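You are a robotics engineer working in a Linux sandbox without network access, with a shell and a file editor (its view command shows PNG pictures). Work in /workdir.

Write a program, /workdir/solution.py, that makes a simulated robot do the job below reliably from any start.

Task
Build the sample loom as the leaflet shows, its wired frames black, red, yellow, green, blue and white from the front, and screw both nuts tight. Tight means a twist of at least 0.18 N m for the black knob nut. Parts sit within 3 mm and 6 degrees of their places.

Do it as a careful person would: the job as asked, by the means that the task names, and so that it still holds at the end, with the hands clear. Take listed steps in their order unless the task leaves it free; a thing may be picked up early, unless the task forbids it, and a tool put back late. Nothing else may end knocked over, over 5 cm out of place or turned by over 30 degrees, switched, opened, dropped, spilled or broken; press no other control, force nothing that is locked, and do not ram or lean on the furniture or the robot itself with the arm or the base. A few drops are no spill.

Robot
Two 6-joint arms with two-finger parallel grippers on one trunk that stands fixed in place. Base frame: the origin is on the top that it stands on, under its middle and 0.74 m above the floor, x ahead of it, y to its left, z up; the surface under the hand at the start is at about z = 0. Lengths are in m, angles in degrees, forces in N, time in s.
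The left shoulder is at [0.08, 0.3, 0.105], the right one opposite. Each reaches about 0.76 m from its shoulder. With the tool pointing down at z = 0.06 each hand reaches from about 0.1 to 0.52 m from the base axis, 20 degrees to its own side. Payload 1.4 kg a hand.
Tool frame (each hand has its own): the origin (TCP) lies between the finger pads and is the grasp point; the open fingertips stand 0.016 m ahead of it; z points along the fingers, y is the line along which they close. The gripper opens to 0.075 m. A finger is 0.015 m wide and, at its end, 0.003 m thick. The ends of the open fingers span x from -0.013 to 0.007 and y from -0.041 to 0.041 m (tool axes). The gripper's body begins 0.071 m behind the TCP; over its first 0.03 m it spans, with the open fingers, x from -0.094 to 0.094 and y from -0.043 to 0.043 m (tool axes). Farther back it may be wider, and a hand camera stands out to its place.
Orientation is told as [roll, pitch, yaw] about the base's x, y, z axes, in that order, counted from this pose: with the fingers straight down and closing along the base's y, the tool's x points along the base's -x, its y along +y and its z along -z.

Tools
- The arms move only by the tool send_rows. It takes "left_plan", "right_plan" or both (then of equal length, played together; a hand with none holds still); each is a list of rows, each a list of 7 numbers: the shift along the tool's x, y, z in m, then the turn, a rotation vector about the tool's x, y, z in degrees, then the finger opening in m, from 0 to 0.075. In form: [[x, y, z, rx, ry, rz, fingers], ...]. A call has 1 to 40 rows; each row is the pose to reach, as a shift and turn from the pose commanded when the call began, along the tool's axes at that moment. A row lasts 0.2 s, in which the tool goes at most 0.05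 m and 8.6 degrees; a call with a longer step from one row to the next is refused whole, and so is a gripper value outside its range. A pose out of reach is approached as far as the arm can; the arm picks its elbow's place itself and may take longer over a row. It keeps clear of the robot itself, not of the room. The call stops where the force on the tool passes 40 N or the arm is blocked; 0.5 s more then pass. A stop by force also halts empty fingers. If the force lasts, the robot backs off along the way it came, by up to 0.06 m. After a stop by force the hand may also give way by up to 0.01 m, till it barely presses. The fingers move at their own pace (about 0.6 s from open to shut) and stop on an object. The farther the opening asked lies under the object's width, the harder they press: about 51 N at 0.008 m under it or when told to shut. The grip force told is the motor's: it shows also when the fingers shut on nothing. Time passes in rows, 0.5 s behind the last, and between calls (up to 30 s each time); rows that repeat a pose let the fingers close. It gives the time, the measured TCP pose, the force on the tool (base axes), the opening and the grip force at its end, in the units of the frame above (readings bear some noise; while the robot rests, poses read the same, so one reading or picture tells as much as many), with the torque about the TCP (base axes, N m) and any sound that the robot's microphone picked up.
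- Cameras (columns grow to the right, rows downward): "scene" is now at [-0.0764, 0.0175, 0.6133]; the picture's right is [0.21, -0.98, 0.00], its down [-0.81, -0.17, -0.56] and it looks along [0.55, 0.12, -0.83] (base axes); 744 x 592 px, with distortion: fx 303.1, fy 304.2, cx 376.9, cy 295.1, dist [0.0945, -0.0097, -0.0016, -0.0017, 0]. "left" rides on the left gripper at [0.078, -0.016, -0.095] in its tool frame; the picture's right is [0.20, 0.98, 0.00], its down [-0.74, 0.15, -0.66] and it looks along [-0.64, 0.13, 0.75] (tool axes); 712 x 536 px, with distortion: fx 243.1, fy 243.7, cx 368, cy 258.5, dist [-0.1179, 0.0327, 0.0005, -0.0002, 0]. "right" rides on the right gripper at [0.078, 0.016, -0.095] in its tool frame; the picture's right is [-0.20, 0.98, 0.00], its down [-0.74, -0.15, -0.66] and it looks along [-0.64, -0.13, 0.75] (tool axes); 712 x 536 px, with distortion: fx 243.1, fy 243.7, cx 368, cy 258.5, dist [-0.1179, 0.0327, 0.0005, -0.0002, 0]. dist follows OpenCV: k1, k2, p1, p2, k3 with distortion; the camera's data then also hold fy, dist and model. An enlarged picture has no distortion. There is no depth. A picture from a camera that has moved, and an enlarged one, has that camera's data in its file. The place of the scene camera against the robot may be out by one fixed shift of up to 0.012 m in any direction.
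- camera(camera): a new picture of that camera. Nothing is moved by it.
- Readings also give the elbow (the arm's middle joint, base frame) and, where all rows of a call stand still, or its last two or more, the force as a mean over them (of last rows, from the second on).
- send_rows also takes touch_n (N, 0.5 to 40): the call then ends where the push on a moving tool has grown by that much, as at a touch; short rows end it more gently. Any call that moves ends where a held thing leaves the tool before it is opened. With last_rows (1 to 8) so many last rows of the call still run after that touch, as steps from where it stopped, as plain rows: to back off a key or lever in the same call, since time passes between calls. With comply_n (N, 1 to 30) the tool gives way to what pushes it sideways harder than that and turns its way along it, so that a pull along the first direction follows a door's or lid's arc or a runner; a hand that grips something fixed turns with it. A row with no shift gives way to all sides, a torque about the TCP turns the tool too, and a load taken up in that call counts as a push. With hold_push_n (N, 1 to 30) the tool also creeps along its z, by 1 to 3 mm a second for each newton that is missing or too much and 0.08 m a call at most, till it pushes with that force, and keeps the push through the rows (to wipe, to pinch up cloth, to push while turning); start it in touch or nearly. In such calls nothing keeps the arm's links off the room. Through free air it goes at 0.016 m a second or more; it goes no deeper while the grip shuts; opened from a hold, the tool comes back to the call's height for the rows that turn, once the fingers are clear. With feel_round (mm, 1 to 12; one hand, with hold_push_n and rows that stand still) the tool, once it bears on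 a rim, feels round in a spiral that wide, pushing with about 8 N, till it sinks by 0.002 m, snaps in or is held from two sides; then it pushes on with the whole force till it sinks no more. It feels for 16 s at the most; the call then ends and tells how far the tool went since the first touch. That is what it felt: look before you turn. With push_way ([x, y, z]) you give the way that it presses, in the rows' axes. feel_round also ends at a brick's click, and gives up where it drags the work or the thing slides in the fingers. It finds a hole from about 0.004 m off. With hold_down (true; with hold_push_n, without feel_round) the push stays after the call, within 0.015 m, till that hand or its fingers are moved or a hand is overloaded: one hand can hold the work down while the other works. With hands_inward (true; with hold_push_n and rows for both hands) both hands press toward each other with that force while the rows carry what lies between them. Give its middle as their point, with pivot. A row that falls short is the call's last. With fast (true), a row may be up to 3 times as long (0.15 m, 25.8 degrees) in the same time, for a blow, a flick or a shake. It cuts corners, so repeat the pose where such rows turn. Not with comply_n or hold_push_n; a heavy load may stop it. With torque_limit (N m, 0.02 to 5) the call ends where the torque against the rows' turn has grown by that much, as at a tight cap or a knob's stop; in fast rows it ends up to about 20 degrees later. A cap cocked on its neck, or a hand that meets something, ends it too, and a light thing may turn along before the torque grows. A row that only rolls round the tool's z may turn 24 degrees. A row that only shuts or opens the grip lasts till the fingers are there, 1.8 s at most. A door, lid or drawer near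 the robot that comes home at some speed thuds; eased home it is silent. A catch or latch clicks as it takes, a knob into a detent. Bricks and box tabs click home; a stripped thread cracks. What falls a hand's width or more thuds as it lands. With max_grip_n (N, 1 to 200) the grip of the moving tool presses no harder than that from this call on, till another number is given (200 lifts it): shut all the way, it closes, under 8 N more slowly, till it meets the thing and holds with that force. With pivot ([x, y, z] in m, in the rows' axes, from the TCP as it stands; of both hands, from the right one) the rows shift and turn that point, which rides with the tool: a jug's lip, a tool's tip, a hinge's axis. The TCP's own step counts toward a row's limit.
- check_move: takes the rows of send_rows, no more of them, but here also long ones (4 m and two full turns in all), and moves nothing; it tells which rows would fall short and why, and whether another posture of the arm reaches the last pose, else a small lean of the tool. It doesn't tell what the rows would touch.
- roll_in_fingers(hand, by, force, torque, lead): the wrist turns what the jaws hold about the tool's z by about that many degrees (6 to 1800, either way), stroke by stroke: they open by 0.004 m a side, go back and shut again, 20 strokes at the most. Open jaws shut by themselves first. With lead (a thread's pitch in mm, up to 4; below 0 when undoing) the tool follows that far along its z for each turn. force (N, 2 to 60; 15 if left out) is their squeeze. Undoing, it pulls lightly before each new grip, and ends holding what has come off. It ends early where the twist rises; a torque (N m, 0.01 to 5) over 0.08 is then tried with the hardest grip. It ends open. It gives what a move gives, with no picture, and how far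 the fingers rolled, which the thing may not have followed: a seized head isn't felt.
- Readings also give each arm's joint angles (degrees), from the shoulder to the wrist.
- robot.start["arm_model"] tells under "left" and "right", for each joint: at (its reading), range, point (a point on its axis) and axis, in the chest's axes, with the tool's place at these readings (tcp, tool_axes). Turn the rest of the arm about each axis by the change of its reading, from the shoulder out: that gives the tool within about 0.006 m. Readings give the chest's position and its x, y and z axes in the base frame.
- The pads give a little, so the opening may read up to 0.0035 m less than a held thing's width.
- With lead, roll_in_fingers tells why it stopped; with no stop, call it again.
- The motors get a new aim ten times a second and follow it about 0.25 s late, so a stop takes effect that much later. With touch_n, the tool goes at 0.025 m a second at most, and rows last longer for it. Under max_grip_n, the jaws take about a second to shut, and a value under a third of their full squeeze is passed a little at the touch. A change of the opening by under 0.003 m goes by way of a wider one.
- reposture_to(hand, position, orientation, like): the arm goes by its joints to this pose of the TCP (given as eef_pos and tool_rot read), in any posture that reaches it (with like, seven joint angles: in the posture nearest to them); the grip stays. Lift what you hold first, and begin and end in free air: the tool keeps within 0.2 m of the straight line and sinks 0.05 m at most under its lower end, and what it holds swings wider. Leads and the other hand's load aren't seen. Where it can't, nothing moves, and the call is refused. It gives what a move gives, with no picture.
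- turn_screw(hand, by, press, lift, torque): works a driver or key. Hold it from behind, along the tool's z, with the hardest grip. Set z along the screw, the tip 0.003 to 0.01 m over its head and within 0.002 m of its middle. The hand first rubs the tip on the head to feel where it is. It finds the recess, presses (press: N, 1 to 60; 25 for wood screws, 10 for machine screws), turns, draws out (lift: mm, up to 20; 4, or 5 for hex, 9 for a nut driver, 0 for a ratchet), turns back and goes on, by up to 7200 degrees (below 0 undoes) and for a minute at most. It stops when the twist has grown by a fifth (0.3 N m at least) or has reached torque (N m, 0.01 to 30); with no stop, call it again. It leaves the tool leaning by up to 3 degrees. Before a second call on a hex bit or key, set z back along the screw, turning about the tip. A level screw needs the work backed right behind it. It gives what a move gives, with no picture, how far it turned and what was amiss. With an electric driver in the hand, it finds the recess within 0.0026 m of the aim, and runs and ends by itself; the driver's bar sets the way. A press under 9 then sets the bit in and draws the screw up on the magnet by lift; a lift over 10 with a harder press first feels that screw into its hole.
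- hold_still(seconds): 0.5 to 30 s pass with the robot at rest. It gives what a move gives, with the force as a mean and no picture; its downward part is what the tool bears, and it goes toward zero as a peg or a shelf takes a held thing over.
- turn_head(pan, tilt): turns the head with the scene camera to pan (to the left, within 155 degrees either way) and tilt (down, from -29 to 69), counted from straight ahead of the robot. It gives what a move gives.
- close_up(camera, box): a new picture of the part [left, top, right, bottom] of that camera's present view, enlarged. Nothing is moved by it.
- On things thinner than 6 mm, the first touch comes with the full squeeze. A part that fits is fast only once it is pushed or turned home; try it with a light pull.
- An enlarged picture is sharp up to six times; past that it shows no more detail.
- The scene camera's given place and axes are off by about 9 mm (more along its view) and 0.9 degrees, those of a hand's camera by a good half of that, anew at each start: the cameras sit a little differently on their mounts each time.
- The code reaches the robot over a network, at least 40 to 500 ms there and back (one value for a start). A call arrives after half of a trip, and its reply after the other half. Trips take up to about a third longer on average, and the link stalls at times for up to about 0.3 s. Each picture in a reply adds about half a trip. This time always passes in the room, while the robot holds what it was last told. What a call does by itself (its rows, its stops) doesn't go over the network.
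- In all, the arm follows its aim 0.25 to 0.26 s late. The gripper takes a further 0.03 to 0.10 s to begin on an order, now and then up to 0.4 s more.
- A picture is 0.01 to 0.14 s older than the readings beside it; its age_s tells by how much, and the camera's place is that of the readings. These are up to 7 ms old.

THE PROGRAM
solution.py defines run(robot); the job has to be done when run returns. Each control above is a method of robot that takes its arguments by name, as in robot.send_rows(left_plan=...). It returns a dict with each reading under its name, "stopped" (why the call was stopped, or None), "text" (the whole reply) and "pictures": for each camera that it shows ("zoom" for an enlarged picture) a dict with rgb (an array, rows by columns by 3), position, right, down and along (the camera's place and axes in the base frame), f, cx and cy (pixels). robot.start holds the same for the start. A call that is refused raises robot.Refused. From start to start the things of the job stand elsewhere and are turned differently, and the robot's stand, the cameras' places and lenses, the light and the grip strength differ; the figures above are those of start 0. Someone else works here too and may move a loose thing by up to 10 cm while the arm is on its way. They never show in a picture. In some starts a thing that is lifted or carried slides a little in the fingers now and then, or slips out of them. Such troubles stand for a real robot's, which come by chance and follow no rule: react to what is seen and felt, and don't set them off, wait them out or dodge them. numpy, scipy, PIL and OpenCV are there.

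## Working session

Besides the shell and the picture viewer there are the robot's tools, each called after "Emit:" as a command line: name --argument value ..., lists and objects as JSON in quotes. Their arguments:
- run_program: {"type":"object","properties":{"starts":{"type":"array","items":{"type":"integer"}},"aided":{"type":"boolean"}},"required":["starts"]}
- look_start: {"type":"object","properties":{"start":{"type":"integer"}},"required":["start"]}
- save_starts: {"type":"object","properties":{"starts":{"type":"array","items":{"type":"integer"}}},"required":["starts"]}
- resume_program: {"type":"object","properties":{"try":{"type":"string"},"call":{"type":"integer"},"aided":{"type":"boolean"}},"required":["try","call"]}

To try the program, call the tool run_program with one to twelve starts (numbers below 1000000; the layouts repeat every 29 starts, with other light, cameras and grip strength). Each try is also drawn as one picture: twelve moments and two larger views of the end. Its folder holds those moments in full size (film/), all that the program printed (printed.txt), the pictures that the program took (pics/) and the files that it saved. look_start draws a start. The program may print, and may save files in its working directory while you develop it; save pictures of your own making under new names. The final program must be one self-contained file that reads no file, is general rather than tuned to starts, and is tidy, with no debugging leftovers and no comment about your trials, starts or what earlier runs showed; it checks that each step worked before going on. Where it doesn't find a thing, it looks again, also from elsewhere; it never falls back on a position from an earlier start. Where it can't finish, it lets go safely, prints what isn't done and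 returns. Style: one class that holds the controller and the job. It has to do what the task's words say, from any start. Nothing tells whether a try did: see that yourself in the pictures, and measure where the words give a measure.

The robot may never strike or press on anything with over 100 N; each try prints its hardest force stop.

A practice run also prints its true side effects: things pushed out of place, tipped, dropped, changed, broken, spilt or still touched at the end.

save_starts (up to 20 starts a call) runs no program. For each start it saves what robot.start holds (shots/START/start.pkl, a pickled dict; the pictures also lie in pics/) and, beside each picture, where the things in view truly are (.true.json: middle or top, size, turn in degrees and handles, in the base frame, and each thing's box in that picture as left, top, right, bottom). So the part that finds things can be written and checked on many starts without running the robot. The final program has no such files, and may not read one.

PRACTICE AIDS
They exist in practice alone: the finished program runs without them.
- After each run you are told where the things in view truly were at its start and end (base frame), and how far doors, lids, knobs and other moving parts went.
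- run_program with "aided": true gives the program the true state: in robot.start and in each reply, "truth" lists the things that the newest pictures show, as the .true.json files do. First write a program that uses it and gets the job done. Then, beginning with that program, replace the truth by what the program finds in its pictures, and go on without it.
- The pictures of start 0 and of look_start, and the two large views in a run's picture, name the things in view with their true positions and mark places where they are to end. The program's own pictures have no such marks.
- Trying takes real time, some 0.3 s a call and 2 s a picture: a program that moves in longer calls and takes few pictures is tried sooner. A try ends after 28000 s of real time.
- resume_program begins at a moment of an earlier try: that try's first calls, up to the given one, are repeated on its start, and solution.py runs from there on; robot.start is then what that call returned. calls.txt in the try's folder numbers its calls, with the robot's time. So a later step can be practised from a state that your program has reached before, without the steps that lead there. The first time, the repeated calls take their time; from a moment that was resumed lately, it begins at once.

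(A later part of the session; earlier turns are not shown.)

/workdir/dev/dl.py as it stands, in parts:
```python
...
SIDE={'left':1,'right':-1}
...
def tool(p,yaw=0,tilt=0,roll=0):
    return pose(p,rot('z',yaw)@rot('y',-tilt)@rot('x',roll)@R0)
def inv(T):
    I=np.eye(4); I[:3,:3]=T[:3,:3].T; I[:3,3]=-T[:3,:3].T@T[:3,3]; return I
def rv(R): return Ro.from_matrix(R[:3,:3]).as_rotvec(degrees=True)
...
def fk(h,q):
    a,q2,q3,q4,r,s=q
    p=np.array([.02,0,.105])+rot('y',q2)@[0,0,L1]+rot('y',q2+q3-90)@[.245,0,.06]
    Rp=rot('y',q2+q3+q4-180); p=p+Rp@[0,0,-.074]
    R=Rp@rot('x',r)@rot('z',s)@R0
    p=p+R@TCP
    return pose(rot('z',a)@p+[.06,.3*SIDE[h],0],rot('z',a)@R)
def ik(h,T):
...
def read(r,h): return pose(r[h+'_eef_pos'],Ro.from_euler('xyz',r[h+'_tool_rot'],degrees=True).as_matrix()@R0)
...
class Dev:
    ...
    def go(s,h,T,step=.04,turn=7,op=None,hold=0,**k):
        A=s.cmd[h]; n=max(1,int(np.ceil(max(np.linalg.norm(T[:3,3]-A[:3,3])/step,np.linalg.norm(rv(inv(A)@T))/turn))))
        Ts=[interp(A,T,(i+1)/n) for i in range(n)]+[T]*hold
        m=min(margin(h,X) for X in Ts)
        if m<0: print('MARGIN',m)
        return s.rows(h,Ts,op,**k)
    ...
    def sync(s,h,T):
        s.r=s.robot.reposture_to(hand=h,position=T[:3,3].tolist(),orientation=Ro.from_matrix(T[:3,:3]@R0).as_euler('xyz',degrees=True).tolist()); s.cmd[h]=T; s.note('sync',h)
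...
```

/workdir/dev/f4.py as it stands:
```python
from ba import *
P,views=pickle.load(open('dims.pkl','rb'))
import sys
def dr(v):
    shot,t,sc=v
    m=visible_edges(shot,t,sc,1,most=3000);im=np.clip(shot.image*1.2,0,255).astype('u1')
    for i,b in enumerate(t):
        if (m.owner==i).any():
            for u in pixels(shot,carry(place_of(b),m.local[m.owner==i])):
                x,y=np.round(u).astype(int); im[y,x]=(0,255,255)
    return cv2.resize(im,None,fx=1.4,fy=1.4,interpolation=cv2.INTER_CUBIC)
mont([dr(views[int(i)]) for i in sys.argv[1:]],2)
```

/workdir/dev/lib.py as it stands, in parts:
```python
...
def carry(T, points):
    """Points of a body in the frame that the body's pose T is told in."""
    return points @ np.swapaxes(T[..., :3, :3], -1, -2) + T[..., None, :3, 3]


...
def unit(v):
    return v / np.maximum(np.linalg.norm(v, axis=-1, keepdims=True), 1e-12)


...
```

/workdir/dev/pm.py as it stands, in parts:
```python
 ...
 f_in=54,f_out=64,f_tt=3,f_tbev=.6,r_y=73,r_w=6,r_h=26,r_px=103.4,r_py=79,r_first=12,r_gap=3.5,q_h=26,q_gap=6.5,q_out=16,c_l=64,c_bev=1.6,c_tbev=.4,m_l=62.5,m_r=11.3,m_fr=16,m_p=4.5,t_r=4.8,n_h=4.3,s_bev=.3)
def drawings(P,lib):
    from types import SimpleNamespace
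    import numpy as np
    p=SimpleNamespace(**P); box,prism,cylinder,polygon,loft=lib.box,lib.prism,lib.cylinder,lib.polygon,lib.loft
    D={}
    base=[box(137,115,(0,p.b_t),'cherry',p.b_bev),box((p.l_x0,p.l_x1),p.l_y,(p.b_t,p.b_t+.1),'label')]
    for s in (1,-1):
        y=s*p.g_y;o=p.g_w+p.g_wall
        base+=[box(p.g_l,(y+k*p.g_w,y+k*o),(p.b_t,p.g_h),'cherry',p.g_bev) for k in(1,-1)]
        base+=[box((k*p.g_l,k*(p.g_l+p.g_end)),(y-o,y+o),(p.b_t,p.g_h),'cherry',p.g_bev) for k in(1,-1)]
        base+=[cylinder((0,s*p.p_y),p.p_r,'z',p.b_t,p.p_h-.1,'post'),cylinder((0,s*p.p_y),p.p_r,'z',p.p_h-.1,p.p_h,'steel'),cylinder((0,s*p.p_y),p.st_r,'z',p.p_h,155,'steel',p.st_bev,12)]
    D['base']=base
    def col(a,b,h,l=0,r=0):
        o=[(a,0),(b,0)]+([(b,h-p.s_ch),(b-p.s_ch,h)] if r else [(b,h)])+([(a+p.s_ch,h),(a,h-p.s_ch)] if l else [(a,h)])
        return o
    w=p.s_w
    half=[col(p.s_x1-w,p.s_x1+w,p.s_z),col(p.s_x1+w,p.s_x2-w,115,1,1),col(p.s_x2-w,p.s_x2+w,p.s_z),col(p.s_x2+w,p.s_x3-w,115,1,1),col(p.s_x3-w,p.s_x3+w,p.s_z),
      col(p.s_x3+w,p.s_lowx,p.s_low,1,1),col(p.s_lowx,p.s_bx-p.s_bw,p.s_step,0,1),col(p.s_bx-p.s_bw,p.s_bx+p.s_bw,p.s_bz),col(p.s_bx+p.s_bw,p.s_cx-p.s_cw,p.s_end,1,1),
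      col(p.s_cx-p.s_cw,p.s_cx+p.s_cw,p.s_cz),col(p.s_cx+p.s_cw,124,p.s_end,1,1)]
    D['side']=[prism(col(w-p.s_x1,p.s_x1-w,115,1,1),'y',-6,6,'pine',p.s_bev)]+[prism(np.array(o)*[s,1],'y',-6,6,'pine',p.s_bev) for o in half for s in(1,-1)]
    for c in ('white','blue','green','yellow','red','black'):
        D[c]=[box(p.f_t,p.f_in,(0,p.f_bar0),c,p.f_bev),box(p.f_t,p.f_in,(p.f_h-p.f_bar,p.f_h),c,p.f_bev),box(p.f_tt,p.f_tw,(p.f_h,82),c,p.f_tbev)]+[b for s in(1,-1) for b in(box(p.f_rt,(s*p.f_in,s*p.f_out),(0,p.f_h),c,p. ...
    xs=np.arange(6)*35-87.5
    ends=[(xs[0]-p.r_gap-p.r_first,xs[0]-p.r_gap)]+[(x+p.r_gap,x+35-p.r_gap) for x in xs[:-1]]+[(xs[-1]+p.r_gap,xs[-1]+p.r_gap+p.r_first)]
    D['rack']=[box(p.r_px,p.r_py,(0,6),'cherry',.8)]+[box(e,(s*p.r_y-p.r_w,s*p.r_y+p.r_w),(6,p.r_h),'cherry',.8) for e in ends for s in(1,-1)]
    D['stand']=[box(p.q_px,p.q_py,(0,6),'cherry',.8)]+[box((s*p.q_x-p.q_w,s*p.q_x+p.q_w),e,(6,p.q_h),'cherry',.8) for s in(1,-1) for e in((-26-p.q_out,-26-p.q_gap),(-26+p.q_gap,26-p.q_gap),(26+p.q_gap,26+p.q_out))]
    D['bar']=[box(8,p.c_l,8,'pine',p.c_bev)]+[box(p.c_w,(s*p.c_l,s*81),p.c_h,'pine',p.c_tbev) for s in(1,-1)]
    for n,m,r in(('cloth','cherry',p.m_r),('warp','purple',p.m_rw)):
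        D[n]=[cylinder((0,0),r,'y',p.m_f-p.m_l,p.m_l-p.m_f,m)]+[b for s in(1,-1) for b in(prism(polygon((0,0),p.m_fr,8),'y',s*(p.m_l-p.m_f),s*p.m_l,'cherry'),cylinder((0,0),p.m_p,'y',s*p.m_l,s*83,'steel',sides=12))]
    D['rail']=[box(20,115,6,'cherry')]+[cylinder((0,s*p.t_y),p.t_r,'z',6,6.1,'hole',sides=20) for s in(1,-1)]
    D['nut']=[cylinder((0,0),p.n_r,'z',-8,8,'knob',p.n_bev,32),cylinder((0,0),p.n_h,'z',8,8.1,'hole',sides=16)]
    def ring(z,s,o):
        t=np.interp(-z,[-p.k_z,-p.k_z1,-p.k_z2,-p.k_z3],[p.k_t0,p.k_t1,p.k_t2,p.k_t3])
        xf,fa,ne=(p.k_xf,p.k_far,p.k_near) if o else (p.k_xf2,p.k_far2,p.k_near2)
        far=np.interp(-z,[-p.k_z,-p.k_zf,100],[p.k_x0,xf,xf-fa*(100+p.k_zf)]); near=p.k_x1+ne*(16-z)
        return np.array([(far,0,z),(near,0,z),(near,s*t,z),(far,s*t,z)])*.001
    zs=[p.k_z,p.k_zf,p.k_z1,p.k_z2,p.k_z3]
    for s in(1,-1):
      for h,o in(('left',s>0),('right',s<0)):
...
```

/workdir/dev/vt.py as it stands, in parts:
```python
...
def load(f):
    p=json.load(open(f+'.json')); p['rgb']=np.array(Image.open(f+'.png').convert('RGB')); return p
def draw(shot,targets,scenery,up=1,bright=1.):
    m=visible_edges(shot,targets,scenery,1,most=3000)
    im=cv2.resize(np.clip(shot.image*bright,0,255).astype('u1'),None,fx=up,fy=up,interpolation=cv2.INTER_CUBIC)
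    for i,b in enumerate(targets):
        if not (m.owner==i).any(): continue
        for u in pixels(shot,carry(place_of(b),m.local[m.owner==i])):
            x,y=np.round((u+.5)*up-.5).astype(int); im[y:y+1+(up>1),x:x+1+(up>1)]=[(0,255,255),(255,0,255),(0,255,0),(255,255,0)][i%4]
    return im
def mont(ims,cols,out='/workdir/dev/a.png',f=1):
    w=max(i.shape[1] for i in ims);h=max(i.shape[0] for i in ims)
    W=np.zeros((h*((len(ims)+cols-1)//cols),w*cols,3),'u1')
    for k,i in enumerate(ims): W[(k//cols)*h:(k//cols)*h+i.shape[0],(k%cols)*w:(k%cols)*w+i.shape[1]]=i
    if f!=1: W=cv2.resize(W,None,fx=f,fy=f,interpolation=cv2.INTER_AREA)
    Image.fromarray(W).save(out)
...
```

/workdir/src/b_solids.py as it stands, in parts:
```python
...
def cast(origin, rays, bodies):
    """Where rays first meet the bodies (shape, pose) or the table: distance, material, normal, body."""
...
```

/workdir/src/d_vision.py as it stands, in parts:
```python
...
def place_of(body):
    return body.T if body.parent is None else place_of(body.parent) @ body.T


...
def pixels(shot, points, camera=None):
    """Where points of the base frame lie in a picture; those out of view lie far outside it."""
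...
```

View /workdir/dev/a.png

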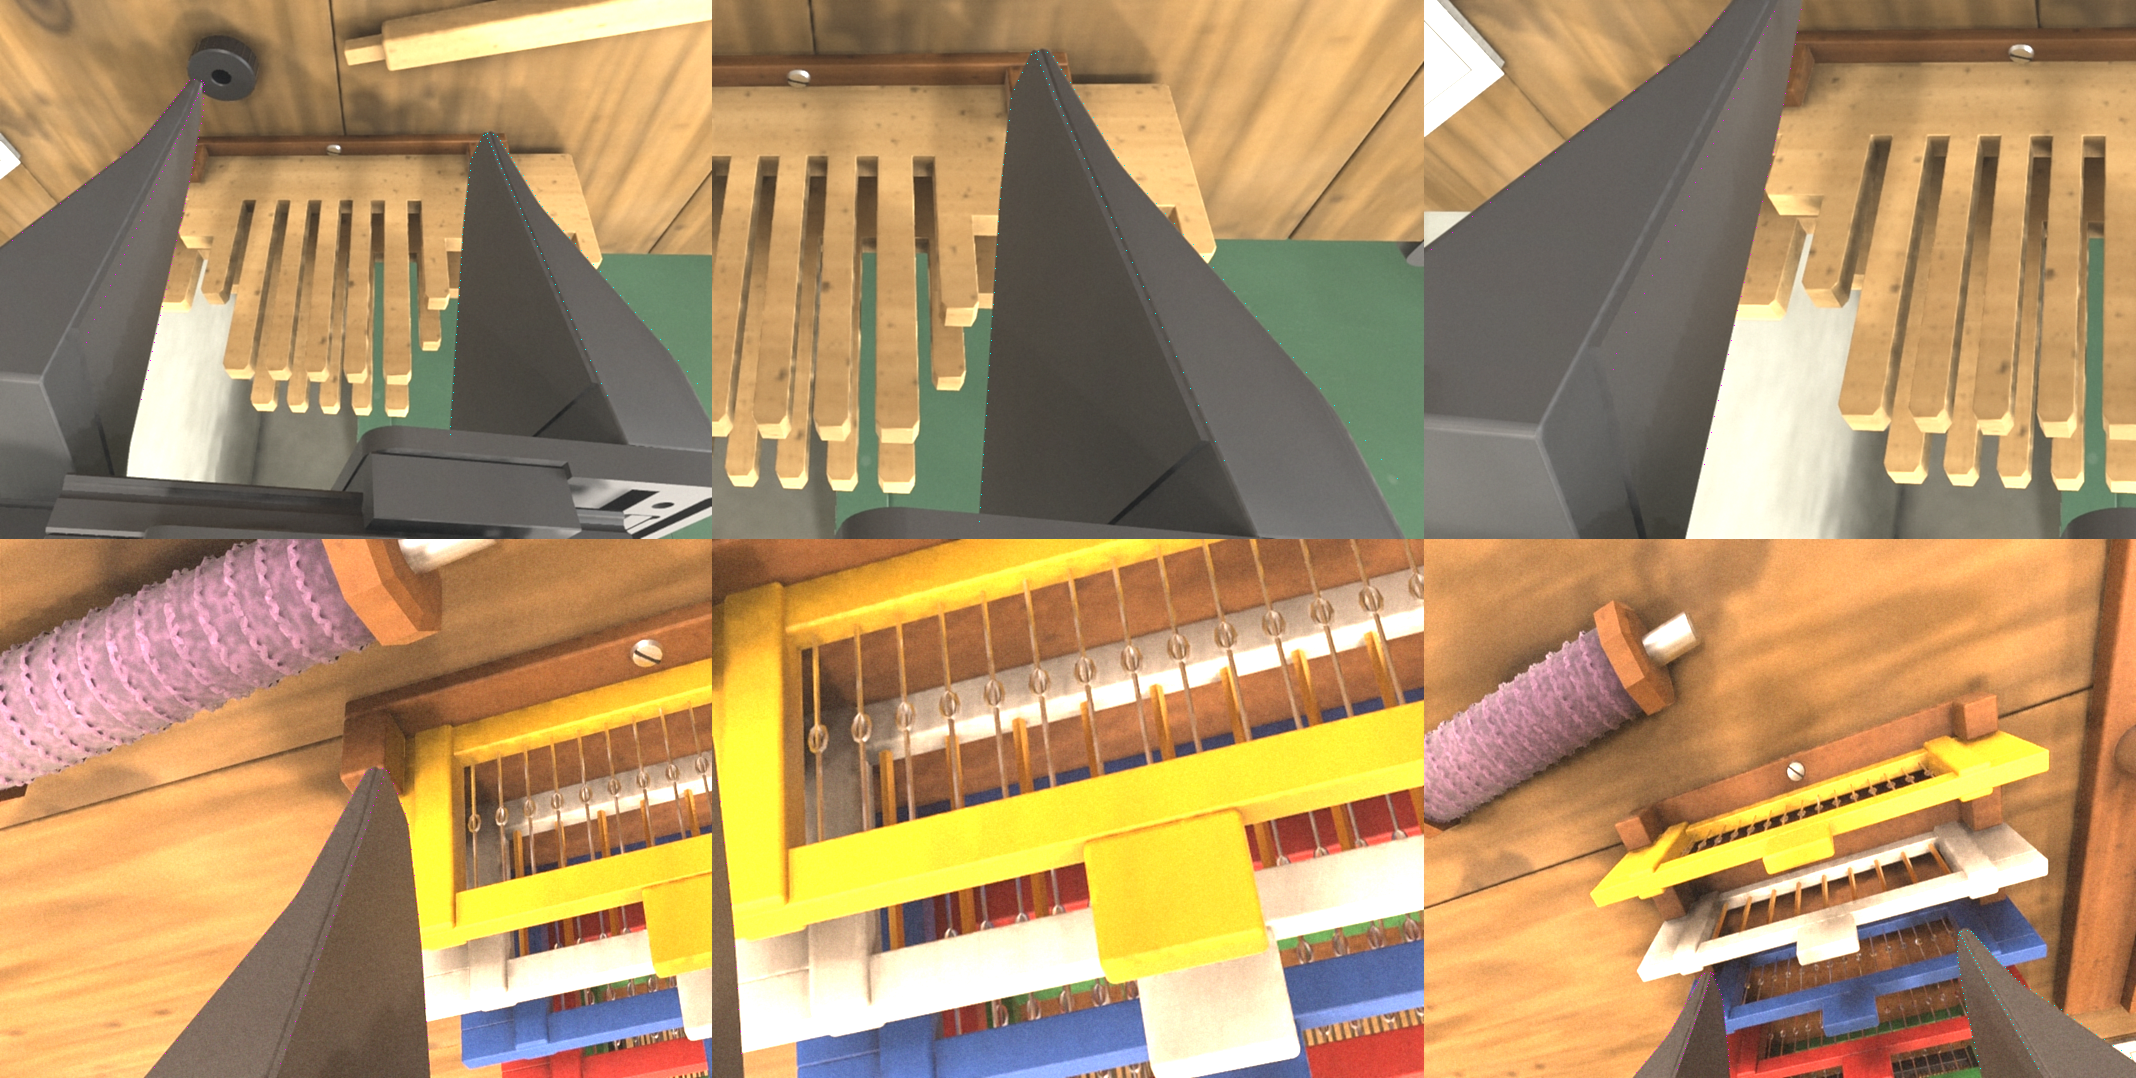

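```bash
cd /workdir/dev && python f4.py 13 16 17 21 29 39
```

```text
(no output)
```

View /workdir/dev/a.png

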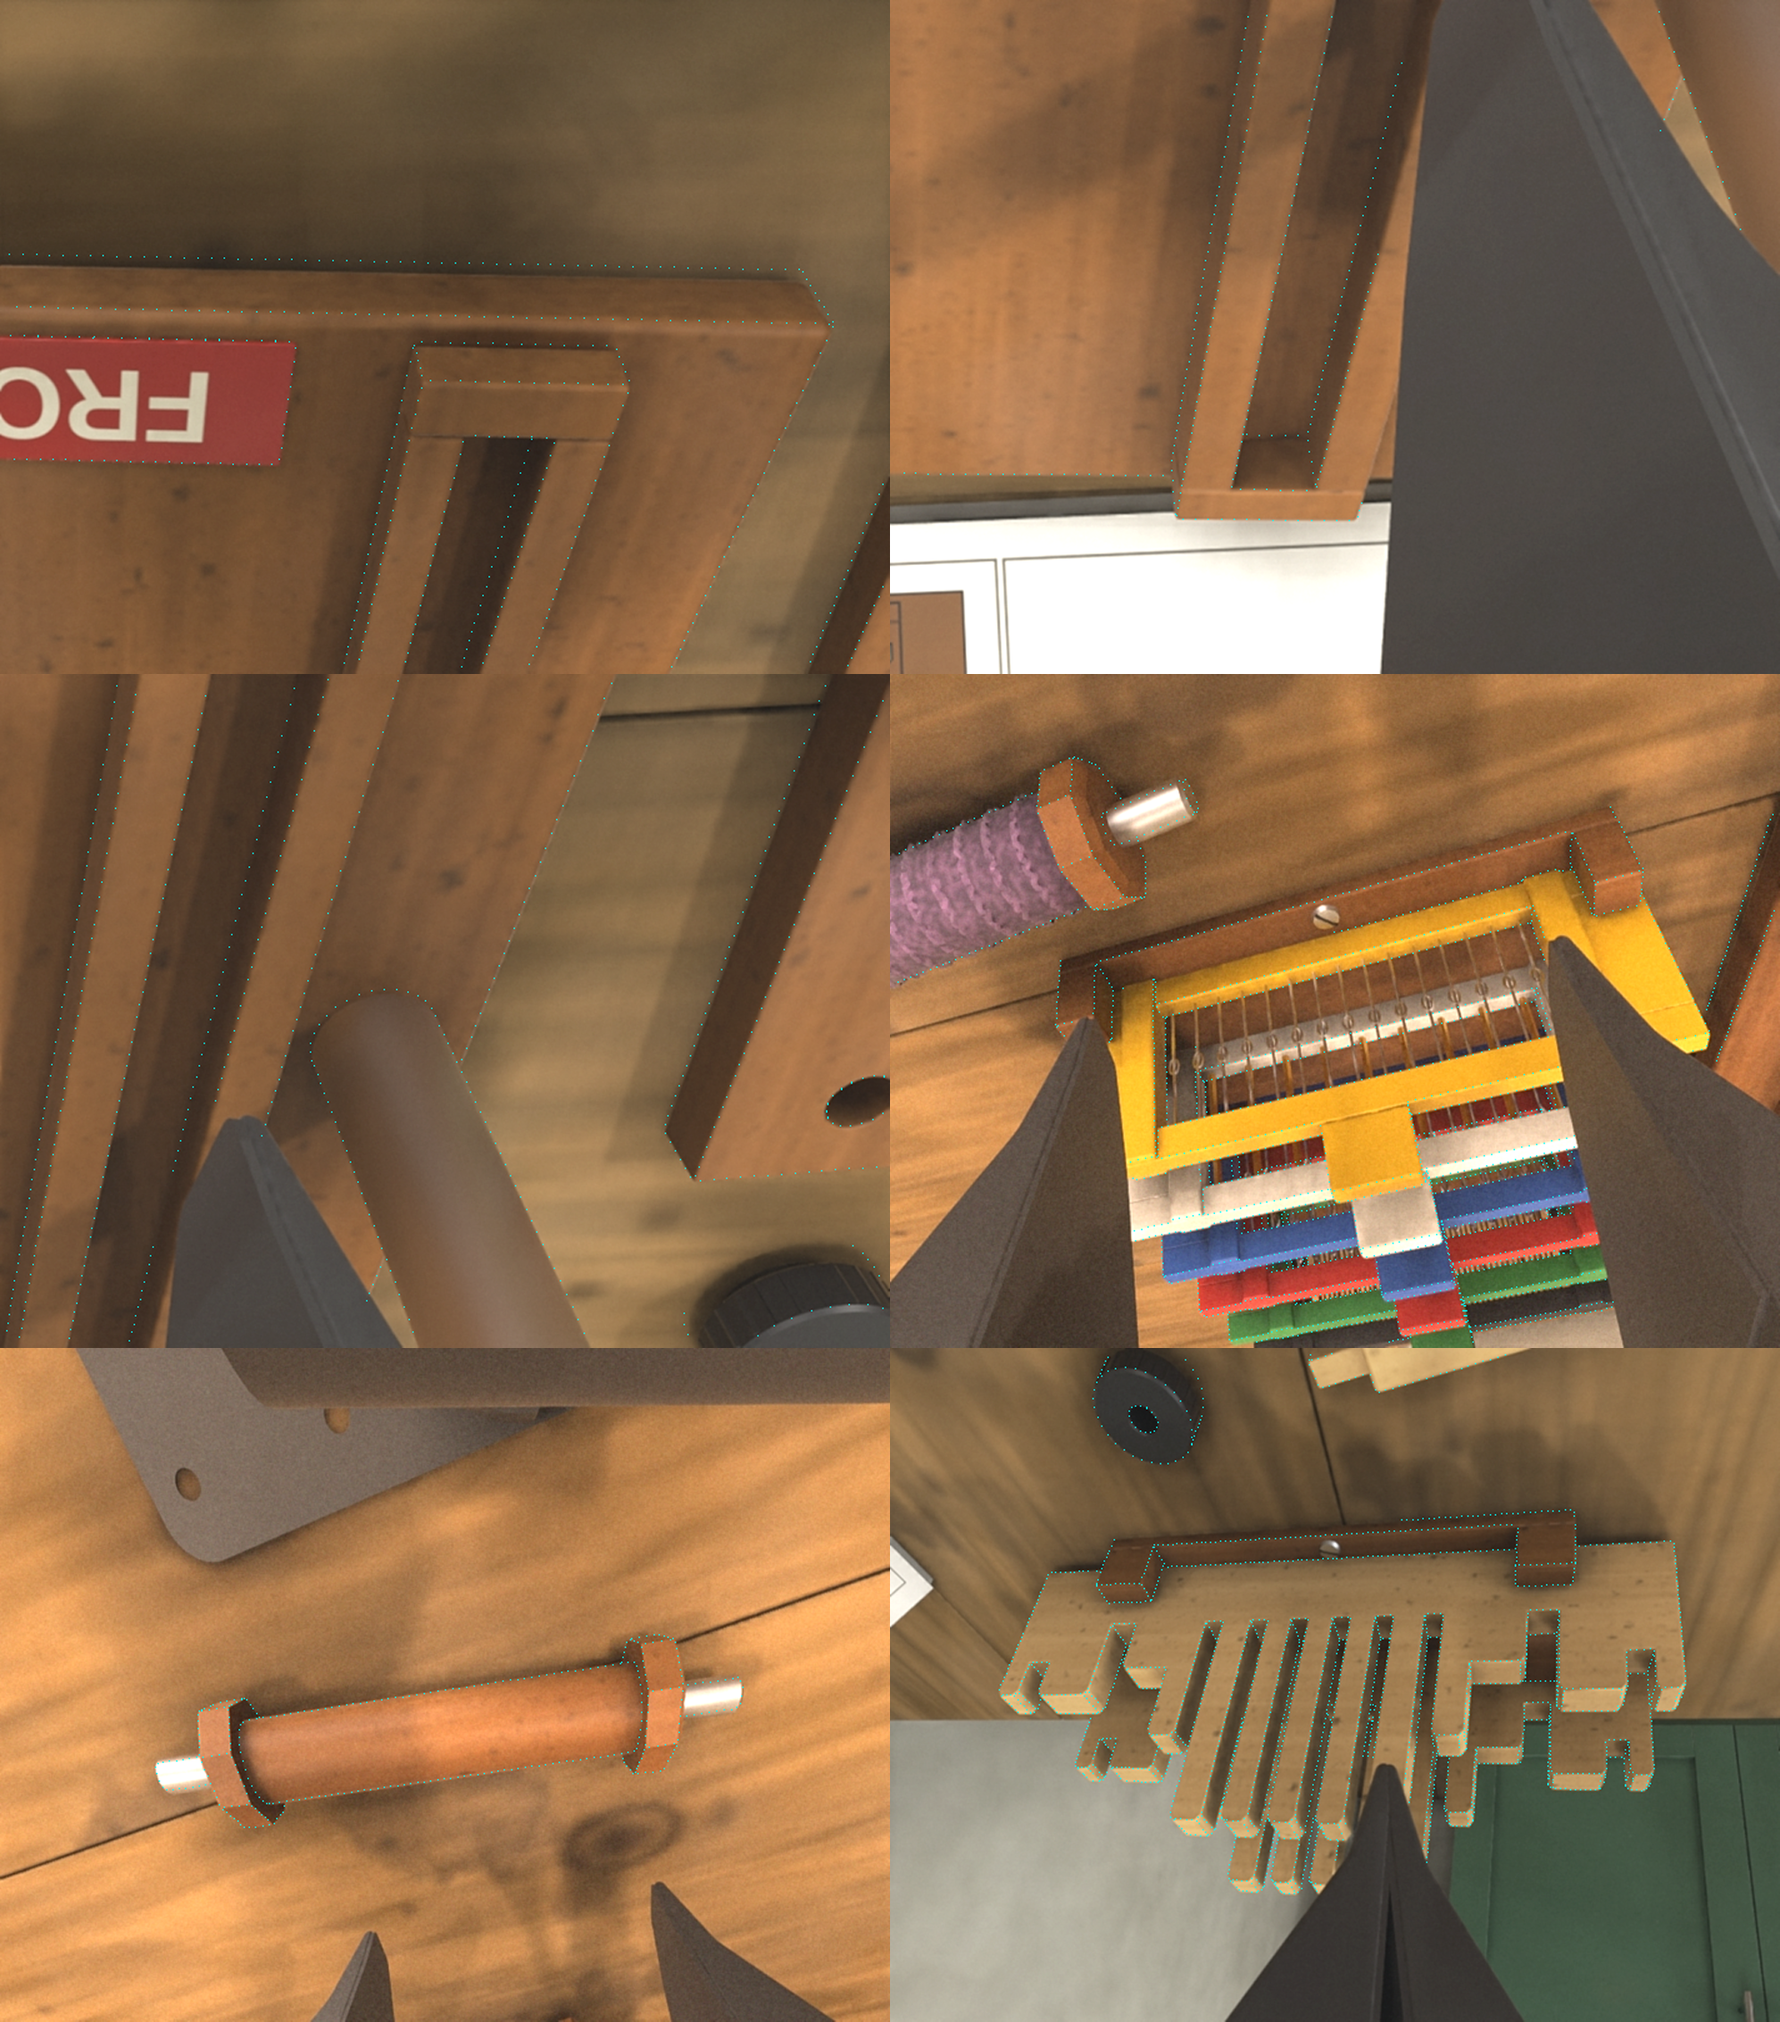

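```bash
cd /workdir/dev && python - <<'EOF'
s=open('pm.py').read()
s=s.replace("def drawings","""P0.update(b_x=136,b_y=115,s_l=124,s_t=6,s_h=115,f_l=81,f_top=82,c_s=8,c_end=81,m_end=83,t_l=115,t_w=20,t_t=6,n_t=8,st_h=155,f_et=3,b_bev=2)
def drawings""",1)
s=s.replace("box(137,115,","box(p.b_x,p.b_y,").replace("p.p_h,155,","p.p_h,p.st_h,").replace(",115,1,1)",",p.s_h,1,1)").replace("p.s_cw,124,","p.s_cw,p.s_l,").replace("'y',-6,6","'y',-p.s_t,p.s_t")
s=s.replace("(p.f_h,82)","(p.f_h,p.f_top)").replace("box(p.f_t,(s*p.f_out,s*81)","box(p.f_et,(s*p.f_out,s*p.f_l)").replace("box(8,p.c_l,8,","box(p.c_s,p.c_l,p.c_s,").replace("s*p.c_l,s*81","s*p.c_l,s*p.c_end").replace("s*p.m_l,s*83","s*p.m_l,s*p.m_end")
s=s.replace("box(20,115,6,'cherry')","box(p.t_w,p.t_l,(-6,p.t_t),'cherry')").replace("'z',6,6.1,'hole'","'z',p.t_t,p.t_t+.1,'hole'").replace("'z',-8,8,'knob'","'z',-8,p.n_t,'knob'").replace("'z',8,8.1,'hole'","'z',p.n_t,p.n_t+.1,'hole'")
open('pm.py','w').write(s)
EOF
python f3.py | tail -20 | head -3; cat > f5.py <<'EOF'
from ba import *
P,views=pickle.load(open('dims.pkl','rb'))
acc={}
for shot,t,sc in views:
    if not np.any(shot.dist): continue
    C=place_of(shot.camera);u=np.stack(np.meshgrid(np.arange(5,707,4.),np.arange(5,330,4.)),-1).reshape(-1,2)
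    K=np.array([[shot.focal[0],0,shot.centre[0]],[0,shot.focal[1],shot.centre[1]],[0,0,1]])
    r=cv2.undistortPointsIter(u[:,None],K,np.array(shot.dist,float),None,None,(3,50,1e-9))[:,0]
    rays=unit(np.c_[r,np.ones(len(r))])@C[:3,:3].T
    d,m,n,b=cast(C[:3,3],rays,[(x.shape,place_of(x)) for x in sc]);c=shot.image[u[:,1].astype(int),u[:,0].astype(int)]
    tab=np.median(c[(m==0)&(d<.4)],0)
    for k in np.unique(m):
      for up in(0,1):
        sel=(m==k)&((n[:,2]>.7)==up)&(d<.5)
        if sel.sum()>15: acc.setdefault((MATERIALS[k],up),[]).append(np.median(c[sel],0)/tab*[140,100,55])
for k in sorted(acc): print(k,len(acc[k]),np.median(acc[k],0).round(),np.std(acc[k],0).round())
def crop(v,pts,r=40,up=6):
    shot,t,sc=v;c=pixels(shot,np.array(pts))[0].astype(int)
    im=draw(shot,t,sc,up=up,bright=1.2);return im[max(0,c[1]-r)*up:(c[1]+r)*up,max(0,c[0]-r)*up:(c[0]+r)*up]
B={b.kind:b for b in views[0][1]}
mont([crop(views[22],carry(B['warp'].T,np.array([[0,.073,0]])),80,4),crop(views[21],carry(B['warp'].T,np.array([[0,-.073,0]])),80,4),crop(views[21],carry(B['warp'].T,np.array([[0,.073,0]])),80,4),crop(views[24],carry(B['base'].T,np.array([[0,-.101,.14]])),60,5)],4)
EOF
python f5.py
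```

```text
5 59048 score 0.6382857232190027
b_t=15.64(0.10), b_bev=2.07(0.14), g_y=71.12(0.04), g_w=6.53(0.03), g_wall=7.66(0.06), g_h=25.56(0.10), g_l=124.58(0.10), g_end=8.43(0.10), g_bev=-0.12(0.12), p_y=100.98(0.05), p_r=8.45(0.02), p_h=131.32(0.11), st_r=3.70(0.06), st_bev=0.46(0.25), l_x0=-132.77(0.08), l_x1=-112.28(0.09), l_y=40.17(0.06), s_bev=-0.12(0.07), s_ch=1.63(0.02), s_x1=7.98(0.01), s_x2=23.93(0.02), s_x3=41.95(0.03), s_w=3.39(0.02), s_z=30.02(0.08), s_bx=79.97(0.05), s_bw=5.35(0.03), s_bz=29.67(0.11), s_cx=110.89(0.07), s_cw=4.31(0.04), s_cz=48.10(0.11), s_end=63.67(0.08), s_step=51.73(0.08), s_low=81.77(0.09), s_lowx=55.86(0.04), f_t=3.28(0.03), f_h=61.42(0.08), f_bar=9.67(0.07), f_bar0=9.22(0.08), f_in=53.88(0.04), f_out=63.95(0.07), f_rt=4.79(0.04), f_tw=10.89(0.03), f_tt=3.06(0.05), f_bev=0.62(0.12), f_tbev=0.02(0.13), r_x=10.00(5.00), r_y=72.94(0.05), r_w=5.90(0.03), r_h=25.66(0.08), r_gap=3.42(0.26), r_t=6.00(5.00), r_px=103.59(0.26), r_py=78.54(0.11), r_first=12.31(0.09), q_x=79.96(0.06), q_w=9.77(0.04), q_h=25.54(0.12), q_gap=7.43(0.29), q_out=17.24(0.28), q_px=89.21(0.12), q_py=43.64(0.30), c_l=63.99(0.06), c_w=3.88(0.05), c_h=3.90(0.07), c_bev=1.00(0.16), c_tbev=0.08(0.19), m_l=62.20(0.06), m_f=8.41(0.04), m_r=11.30(0.05), m_rw=13.88(0.03), m_p=4.23(0.04), m_fr=16.01(0.03), t_y=101.10(0.07), t_r=4.74(0.03), n_r=15.12(0.03), n_h=4.29(0.03), n_bev=0.96(0.12), b_x=137.54(0.08), b_y=115.11(0.07), s_l=123.90(0.08), s_t=5.86(0.03), s_h=114.76(0.10), f_l=80.88(0.06), f_top=80.96(0.08), c_s=7.82(0.04), c_end=80.83(0.08), m_end=82.29(0.09), t_l=115.10(0.08), t_w=19.88(0.02), t_t=5.44(0.08), n_t=6.68(0.10), st_h=155.25(0.19), f_et=3.30(0.04)
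base0 [-0.6 -0.2  0.1  0.   0.1 -0.3]
('black', 0) 4 [53. 46. 36.] [5. 6. 4.]
('black', 1) 2 [77. 64. 46.] [13. 10.  6.]
('blue', 0) 11 [49. 54. 62.] [8. 5. 8.]
('blue', 1) 5 [ 87.  95. 104.] [14. 12. 16.]
('cherry', 0) 19 [82. 53. 29.] [9. 6. 3.]
('cherry', 1) 19 [143.  91.  48.] [13.  8.  4.]
('finger', 0) 19 [75. 64. 49.] [8. 7. 6.]
('green', 0) 5 [63. 83. 42.] [ 6. 14.  5.]
('green', 1) 4 [ 91. 113.  61.] [11. 19.  9.]
('hole', 1) 4 [51. 36. 24.] [9. 6. 2.]
('knob', 0) 9 [58. 46. 33.] [8. 6. 3.]
('knob', 1) 8 [71. 61. 47.] [6. 5. 3.]
('label', 1) 9 [209.  83.  55.] [23. 11.  8.]
('pine', 0) 16 [149. 105.  57.] [13. 11.  7.]
('pine', 1) 16 [243. 181.  98.] [18. 13.  7.]
('post', 0) 14 [113.  84.  55.] [10.  8.  6.]
('purple', 0) 5 [109.  86.  81.] [13. 11. 12.]
('purple', 1) 5 [116.  86.  85.] [8. 7. 6.]
('red', 0) 5 [114.  46.  35.] [11.  5.  3.]
('red', 1) 4 [158.  83.  57.] [14. 11.  7.]
('steel', 0) 5 [147. 129.  95.] [18. 16. 14.]
('steel', 1) 4 [160. 139. 105.] [20. 19. 17.]
('table', 1) 19 [140. 100.  55.] [1. 1. 1.]
('white', 0) 11 [131. 110.  82.] [18. 17. 13.]
('white', 1) 9 [227. 198. 148.] [28. 25. 20.]
('yellow', 0) 12 [178. 127.  33.] [19. 14.  3.]
('yellow', 1) 11 [200. 145.  50.] [22. 18.  3.]
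```

View /workdir/dev/a.png

```text
read_image /workdir/dev/a.png failed: ret.returncode=1, ret.stderr=b'convert: the picture is 11312x640 pixels; each side may be at most 4096\n'
```

```bash
cd /workdir && cat > solution.py <<'EOF'
import sys; sys.path.insert(0,'/workdir/dev')
from dl import *
def run(robot):
    d=Dev(robot); out=[]
    try:
        T0={'left':tool((.33,.30,.21),0,22),'right':tool((.45,-.32,.16),10,25)}
        for h in SIDE:
            d.go(h,tool((.385,.295*SIDE[h],.19),0,18)); d.go(h,T0[h]); d.sync(h,T0[h])
        q0={h:ik(h,T0[h]) for h in SIDE}
        def send(dqs,tag):
            plans={}
            for h in SIDE:
                I=inv(d.cmd[h]);Ts=[fk(h,q0[h]+dq) for dq in dqs]
                plans[h+'_plan']=[[*map(float,(I@T)[:3,3]),*map(float,rv(I@T)),.075] for T in Ts]; d.cmd[h]=Ts[-1]
            r=robot.send_rows(**plans)
            out.append((tag,r['t'],np.ones(6)*dqs[-1],{h:(ik(h,read(r,h))-q0[h],r[h+'_wrist_force'],r[h+'_ft_torque']) for h in SIDE}))
        for a in [*np.arange(0,2.41,.2),*np.arange(2.2,-1.61,-.2),*np.arange(-1.5,1.01,.1)]: send([a],'step')
        for k in range(3): send([1.0]*5,'hold')
        for a,b,n in((1,-2,15),(-2,1,15),(1,-2,3),(-2,1,3),(1,-4,2),(-4,1,2),(1,-2,30),(-2,1,30)):
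            send(list(np.linspace(a,b,n+1)[1:]),f'ramp{n}'); send([b],'hold')
        for c in(0,-2,0,.3):
            send([c+x for x in(1.5,-1.5,1.2,-1.2,.9,-.9,.6,-.6,.3,0)],'dither')
            send([c+x for x in np.repeat((1.5,-1.3,1.1,-.9,.7,-.5,0),2)],'dither2')
    finally: pickle.dump(out,open('out.pkl','wb'))
EOF
```

```text
(no output)
```

Emit:
run_program --starts '[3,8]'

```text
start 3: the program crashed; ended at 75 s after 77 calls; force stops 0; side effects: none; picture: runs/008_start3/film.png
truly, at the start (base frame, m): loom base middle [0.38, -0.057, 0.078], turned -94.0 degrees; loom side frame middle [0.355, 0.324, 0.064], turned -90.0 degrees; loom side frame middle [0.355, 0.272, 0.064], turned -90.0 degrees; red heddle shaft middle [0.457, -0.292, 0.047], turned -90.0 degrees; yellow heddle shaft middle [0.352, -0.292, 0.047], turned -90.0 degrees; green heddle shaft middle [0.492, -0.292, 0.047], turned -90.0 degrees; blue heddle shaft middle [0.422, -0.292, 0.047], turned -90.0 degrees; black reed middle [0.527, -0.292, 0.047], turned -90.0 degrees; white raddle middle [0.387, -0.292, 0.047], turned -90.0 degrees; purple warp beam middle [0.296, -0.394, 0.016], turned 97.0 degrees; bare cloth beam middle [0.15, -0.349, 0.016], turned 80.0 degrees; cross bar middle [0.159, -0.104, 0.008], turned -52.0 degrees; cross bar middle [0.263, 0.182, 0.008], turned 10.0 degrees; top rail middle [0.305, 0.114, 0.006], turned 3.0 degrees; black knob nut middle [0.399, 0.202, 0.008], turned -108.0 degrees; black knob nut middle [0.462, 0.132, 0.008], turned -78.0 degrees
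truly, at the end (base frame, m): loom base middle [0.38, -0.057, 0.078], turned -94.0 degrees; loom side frame middle [0.355, 0.324, 0.064], turned -90.0 degrees; loom side frame middle [0.355, 0.272, 0.064], turned -90.0 degrees; red heddle shaft middle [0.457, -0.292, 0.047], turned -90.0 degrees; yellow heddle shaft middle [0.352, -0.292, 0.047], turned -90.0 degrees; green heddle shaft middle [0.492, -0.292, 0.047], turned -90.0 degrees; blue heddle shaft middle [0.422, -0.292, 0.047], turned -90.0 degrees; black reed middle [0.527, -0.292, 0.047], turned -90.0 degrees; white raddle middle [0.387, -0.292, 0.047], turned -90.0 degrees; purple warp beam middle [0.296, -0.394, 0.016], turned 97.0 degrees; bare cloth beam middle [0.15, -0.349, 0.016], turned 80.0 degrees; cross bar middle [0.159, -0.104, 0.008], turned -52.0 degrees; cross bar middle [0.263, 0.182, 0.008], turned 10.0 degrees; top rail middle [0.305, 0.114, 0.006], turned 3.0 degrees; black knob nut middle [0.399, 0.202, 0.008], turned -108.0 degrees; black knob nut middle [0.462, 0.132, 0.008], turned -78.0 degrees
Traceback (most recent call last):
  File "solution.py", line 20, in run
    send(list(np.linspace(a,b,n+1)[1:]),f'ramp{n}'); send([b],'hold')
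    ~~~~^^^^^^^^^^^^^^^^^^^^^^^^^^^^^^^^^^^^^^^^^^^
  File "solution.py", line 15, in send
    r=robot.send_rows(**plans)
Refused: row 1 steps farther than a row can; nothing moved

start 8: the program crashed; ended at 73 s after 77 calls; force stops 0; side effects: none; picture: runs/008_start8/film.png
truly, at the start (base frame, m): loom base middle [0.345, 0.128, 0.078], turned -91.0 degrees; loom side frame middle [0.355, 0.524, 0.064], turned -90.0 degrees; loom side frame middle [0.334, 0.447, 0.058], turned -90.0 degrees; red heddle shaft middle [0.458, -0.092, 0.047], turned -90.0 degrees; yellow heddle shaft middle [0.353, -0.092, 0.047], turned -90.0 degrees; green heddle shaft middle [0.493, -0.092, 0.047], turned -90.0 degrees; blue heddle shaft middle [0.423, -0.092, 0.047], turned -90.0 degrees; black reed middle [0.528, -0.092, 0.047], turned -90.0 degrees; white raddle middle [0.388, -0.092, 0.047], turned -90.0 degrees; purple warp beam middle [0.3, -0.124, 0.016], turned -88.0 degrees; bare cloth beam middle [0.178, -0.171, 0.016], turned -86.0 degrees; cross bar middle [0.267, 0.366, 0.008], turned -2.0 degrees; cross bar middle [0.267, 0.413, 0.008], turned -3.0 degrees; top rail middle [0.342, 0.31, 0.006], turned 1.0 degrees; black knob nut middle [0.442, 0.402, 0.008], turned -94.0 degrees; black knob nut middle [0.493, 0.375, 0.008], turned -96.0 degrees
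truly, at the end (base frame, m): loom base middle [0.345, 0.128, 0.078], turned -91.0 degrees; loom side frame middle [0.355, 0.524, 0.064], turned -90.0 degrees; loom side frame middle [0.334, 0.447, 0.058], turned -90.0 degrees; red heddle shaft middle [0.458, -0.092, 0.047], turned -90.0 degrees; yellow heddle shaft middle [0.353, -0.092, 0.047], turned -90.0 degrees; green heddle shaft middle [0.493, -0.092, 0.047], turned -90.0 degrees; blue heddle shaft middle [0.423, -0.092, 0.047], turned -90.0 degrees; black reed middle [0.528, -0.092, 0.047], turned -90.0 degrees; white raddle middle [0.388, -0.092, 0.047], turned -90.0 degrees; purple warp beam middle [0.3, -0.124, 0.016], turned -88.0 degrees; bare cloth beam middle [0.178, -0.171, 0.016], turned -86.0 degrees; cross bar middle [0.267, 0.366, 0.008], turned -2.0 degrees; cross bar middle [0.267, 0.413, 0.008], turned -3.0 degrees; top rail middle [0.342, 0.31, 0.006], turned 1.0 degrees; black knob nut middle [0.442, 0.402, 0.008], turned -94.0 degrees; black knob nut middle [0.493, 0.375, 0.008], turned -96.0 degrees
Traceback (most recent call last):
  File "solution.py", line 20, in run
    send(list(np.linspace(a,b,n+1)[1:]),f'ramp{n}'); send([b],'hold')
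    ~~~~^^^^^^^^^^^^^^^^^^^^^^^^^^^^^^^^^^^^^^^^^^^
  File "solution.py", line 15, in send
    r=robot.send_rows(**plans)
Refused: row 1 steps farther than a row can; nothing moved
```

```bash
ls -la --time-style=full-iso /workdir/runs/00[89]* 
```

```text
/workdir/runs/008_start3:
total 1332
drwxr-xr-x 4 agent agent    4096 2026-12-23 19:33:16.736169233 +0000 .
drwxr-xr-x 9 agent agent    4096 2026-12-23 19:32:15.848166665 +0000 ..
-rw-r--r-- 1 agent agent    1507 1970-01-01 00:00:00.000000000 +0000 calls.txt
drwxr-xr-x 2 agent agent    4096 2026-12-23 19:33:16.696169232 +0000 film
-rw-r--r-- 1 agent agent 1305953 1970-01-01 00:00:00.000000000 +0000 film.png
-rw-r--r-- 1 agent agent   27067 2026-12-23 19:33:08.456039483 +0000 out.pkl
drwxr-xr-x 2 agent agent    4096 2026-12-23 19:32:11.235292326 +0000 pics
-rw-r--r-- 1 agent agent     734 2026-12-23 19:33:08.456039483 +0000 printed.txt
-rw-r--r-- 1 agent agent    1354 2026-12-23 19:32:10.844667956 +0000 solution.py

/workdir/runs/008_start8:
total 1336
drwxr-xr-x 4 agent agent    4096 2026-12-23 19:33:17.116169249 +0000 .
drwxr-xr-x 9 agent agent    4096 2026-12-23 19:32:15.848166665 +0000 ..
-rw-r--r-- 1 agent agent    1507 1970-01-01 00:00:00.000000000 +0000 calls.txt
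drwxr-xr-x 2 agent agent    4096 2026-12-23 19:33:17.088169248 +0000 film
-rw-r--r-- 1 agent agent 1308460 1970-01-01 00:00:00.000000000 +0000 film.png
-rw-r--r-- 1 agent agent   27067 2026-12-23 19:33:09.726988692 +0000 out.pkl
drwxr-xr-x 2 agent agent    4096 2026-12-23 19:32:16.226444926 +0000 pics
-rw-r--r-- 1 agent agent     734 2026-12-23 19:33:09.726988692 +0000 printed.txt
-rw-r--r-- 1 agent agent    1354 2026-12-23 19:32:15.856597631 +0000 solution.py
```

```bash
cd /workdir/dev && python -c "import matplotlib; print(matplotlib.__version__)"; cat > g1.py <<'EOF'
import pickle,numpy as np,cv2
np.set_printoptions(precision=2,suppress=True,linewidth=170)
W=np.full((4*330,6*330,3),255,'u1')
for k,(s,h) in enumerate([(3,'left'),(3,'right'),(8,'left'),(8,'right')]):
    o=pickle.load(open(f'/workdir/runs/008_start{s}/out.pkl','rb'))
    for j in range(6):
        im=W[k*330:(k+1)*330,j*330:(j+1)*330];f=lambda x,y:(int(140+x*65),int(165-y*65))
        for g in(-2,-1,0,1,2): cv2.line(im,f(g,-2.4),f(g,2.4),(220,220,220));cv2.line(im,f(-2,g),f(2.6,g),(220,220,220))
        cv2.line(im,f(-2,-2),f(2.4,2.4),(200,200,255))
        pts=[f(e[2][j],e[3][h][0][j]) for e in o if e[0]=='step']
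        cv2.polylines(im,[np.array(pts)],False,(200,0,0));[cv2.circle(im,p,2,(0,0,0),-1) for p in pts]
    print(s,h)
    for e in o[58:]: print(e[0],e[1],e[2][0],e[3][h][0]-e[2],e[3][h][1]) if k in(0,3) else 0
cv2.imwrite('a.png',W)
EOF
python g1.py
```

```text
3 left
step 57.0 1.0000000000000022 [-0.09 -0.43 -0.04 -0.53 -0.46 -0.35] [-0.4, -0.1, 0.4]
hold 58.6 1.0 [-0.33 -0.45 -0.   -0.54  0.12 -0.13] [-0.1, 1.1, 0.5]
hold 60.3 1.0 [-0.22 -0.43  0.01 -0.57 -0.02 -0.23] [-0.3, 1.6, -0.1]
hold 62.0 1.0 [-0.21 -0.34 -0.09 -0.46 -0.02 -0.23] [0.2, -0.2, -0.1]
ramp15 65.6 -2.0 [0.11 0.4  1.02 0.01 0.49 0.38] [-0.3, 0.1, 0.1]
hold 66.5 -2.0 [0.11 0.4  1.02 0.01 0.49 0.38] [0.3, 0.3, 0.2]
ramp15 70.1 1.0 [-0.18 -0.42 -0.02 -0.94 -0.13 -0.27] [0.1, 0.1, 0.7]
hold 71.0 1.0 [-0.18 -0.42 -0.02 -0.94 -0.13 -0.27] [0.3, 0.1, -0.2]
ramp3 72.3 -2.0 [ 0.49  0.38  0.83 -0.07  0.26 -0.04] [1.7, -0.4, 1.7]
hold 73.2 -2.0 [ 0.51  0.4   0.77 -0.02  0.21 -0.15] [1.2, 0.0, 0.3]
ramp3 74.4 1.0 [-0.2  -0.15 -0.48 -0.86  0.04 -0.35] [0.2, -0.4, 0.2]
hold 75.2 1.0 [-0.2  -0.18 -0.43 -0.88  0.04 -0.35] [0.3, -0.1, 0.4]
3 right
8 left
8 right
step 54.7 1.0000000000000022 [-0.36 -0.6  -0.12 -0.13 -0.24 -0.27] [0.5, 0.7, 0.8]
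hold 56.3 1.0 [-0.36 -0.63 -0.04 -0.19 -0.24 -0.27] [0.7, -0.5, 0.5]
hold 57.9 1.0 [-0.35 -0.63 -0.01 -0.21 -0.24 -0.28] [-0.3, -0.8, 1.0]
hold 59.5 1.0 [-0.32 -0.57 -0.09 -0.1  -0.27 -0.3 ] [-0.3, -0.4, 0.1]
ramp15 63.1 -2.0 [-0.01  1.01  0.25  0.7   0.82  0.61] [-0.6, -0.3, 0.0]
hold 64.0 -2.0 [-0.01  1.02  0.22  0.73  0.82  0.61] [-0.5, 0.2, 0.1]
ramp15 67.6 1.0 [-0.34 -0.57 -0.51 -0.46 -0.08 -0.36] [-1.8, -0.4, -1.0]
hold 68.4 1.0 [-0.34 -0.57 -0.51 -0.46 -0.08 -0.36] [0.1, -0.8, 0.7]
ramp3 69.7 -2.0 [0.25 1.2  0.02 1.08 0.42 0.41] [0.0, 0.9, -1.7]
hold 70.5 -2.0 [0.03 1.09 0.16 0.96 0.5  0.51] [-0.7, 0.4, 0.0]
ramp3 71.7 1.0 [-0.31 -0.55 -0.64 -0.42 -0.38 -0.39] [0.1, -0.3, -0.2]
hold 72.5 1.0 [-0.33 -0.56 -0.59 -0.44 -0.28 -0.38] [-0.7, -0.2, 1.0]Traceback (most recent call last):
  File "<string>", line 1, in <module>
    import matplotlib; print(matplotlib.__version__)
    ^^^^^^^^^^^^^^^^^
ModuleNotFoundError: No module named 'matplotlib'
```

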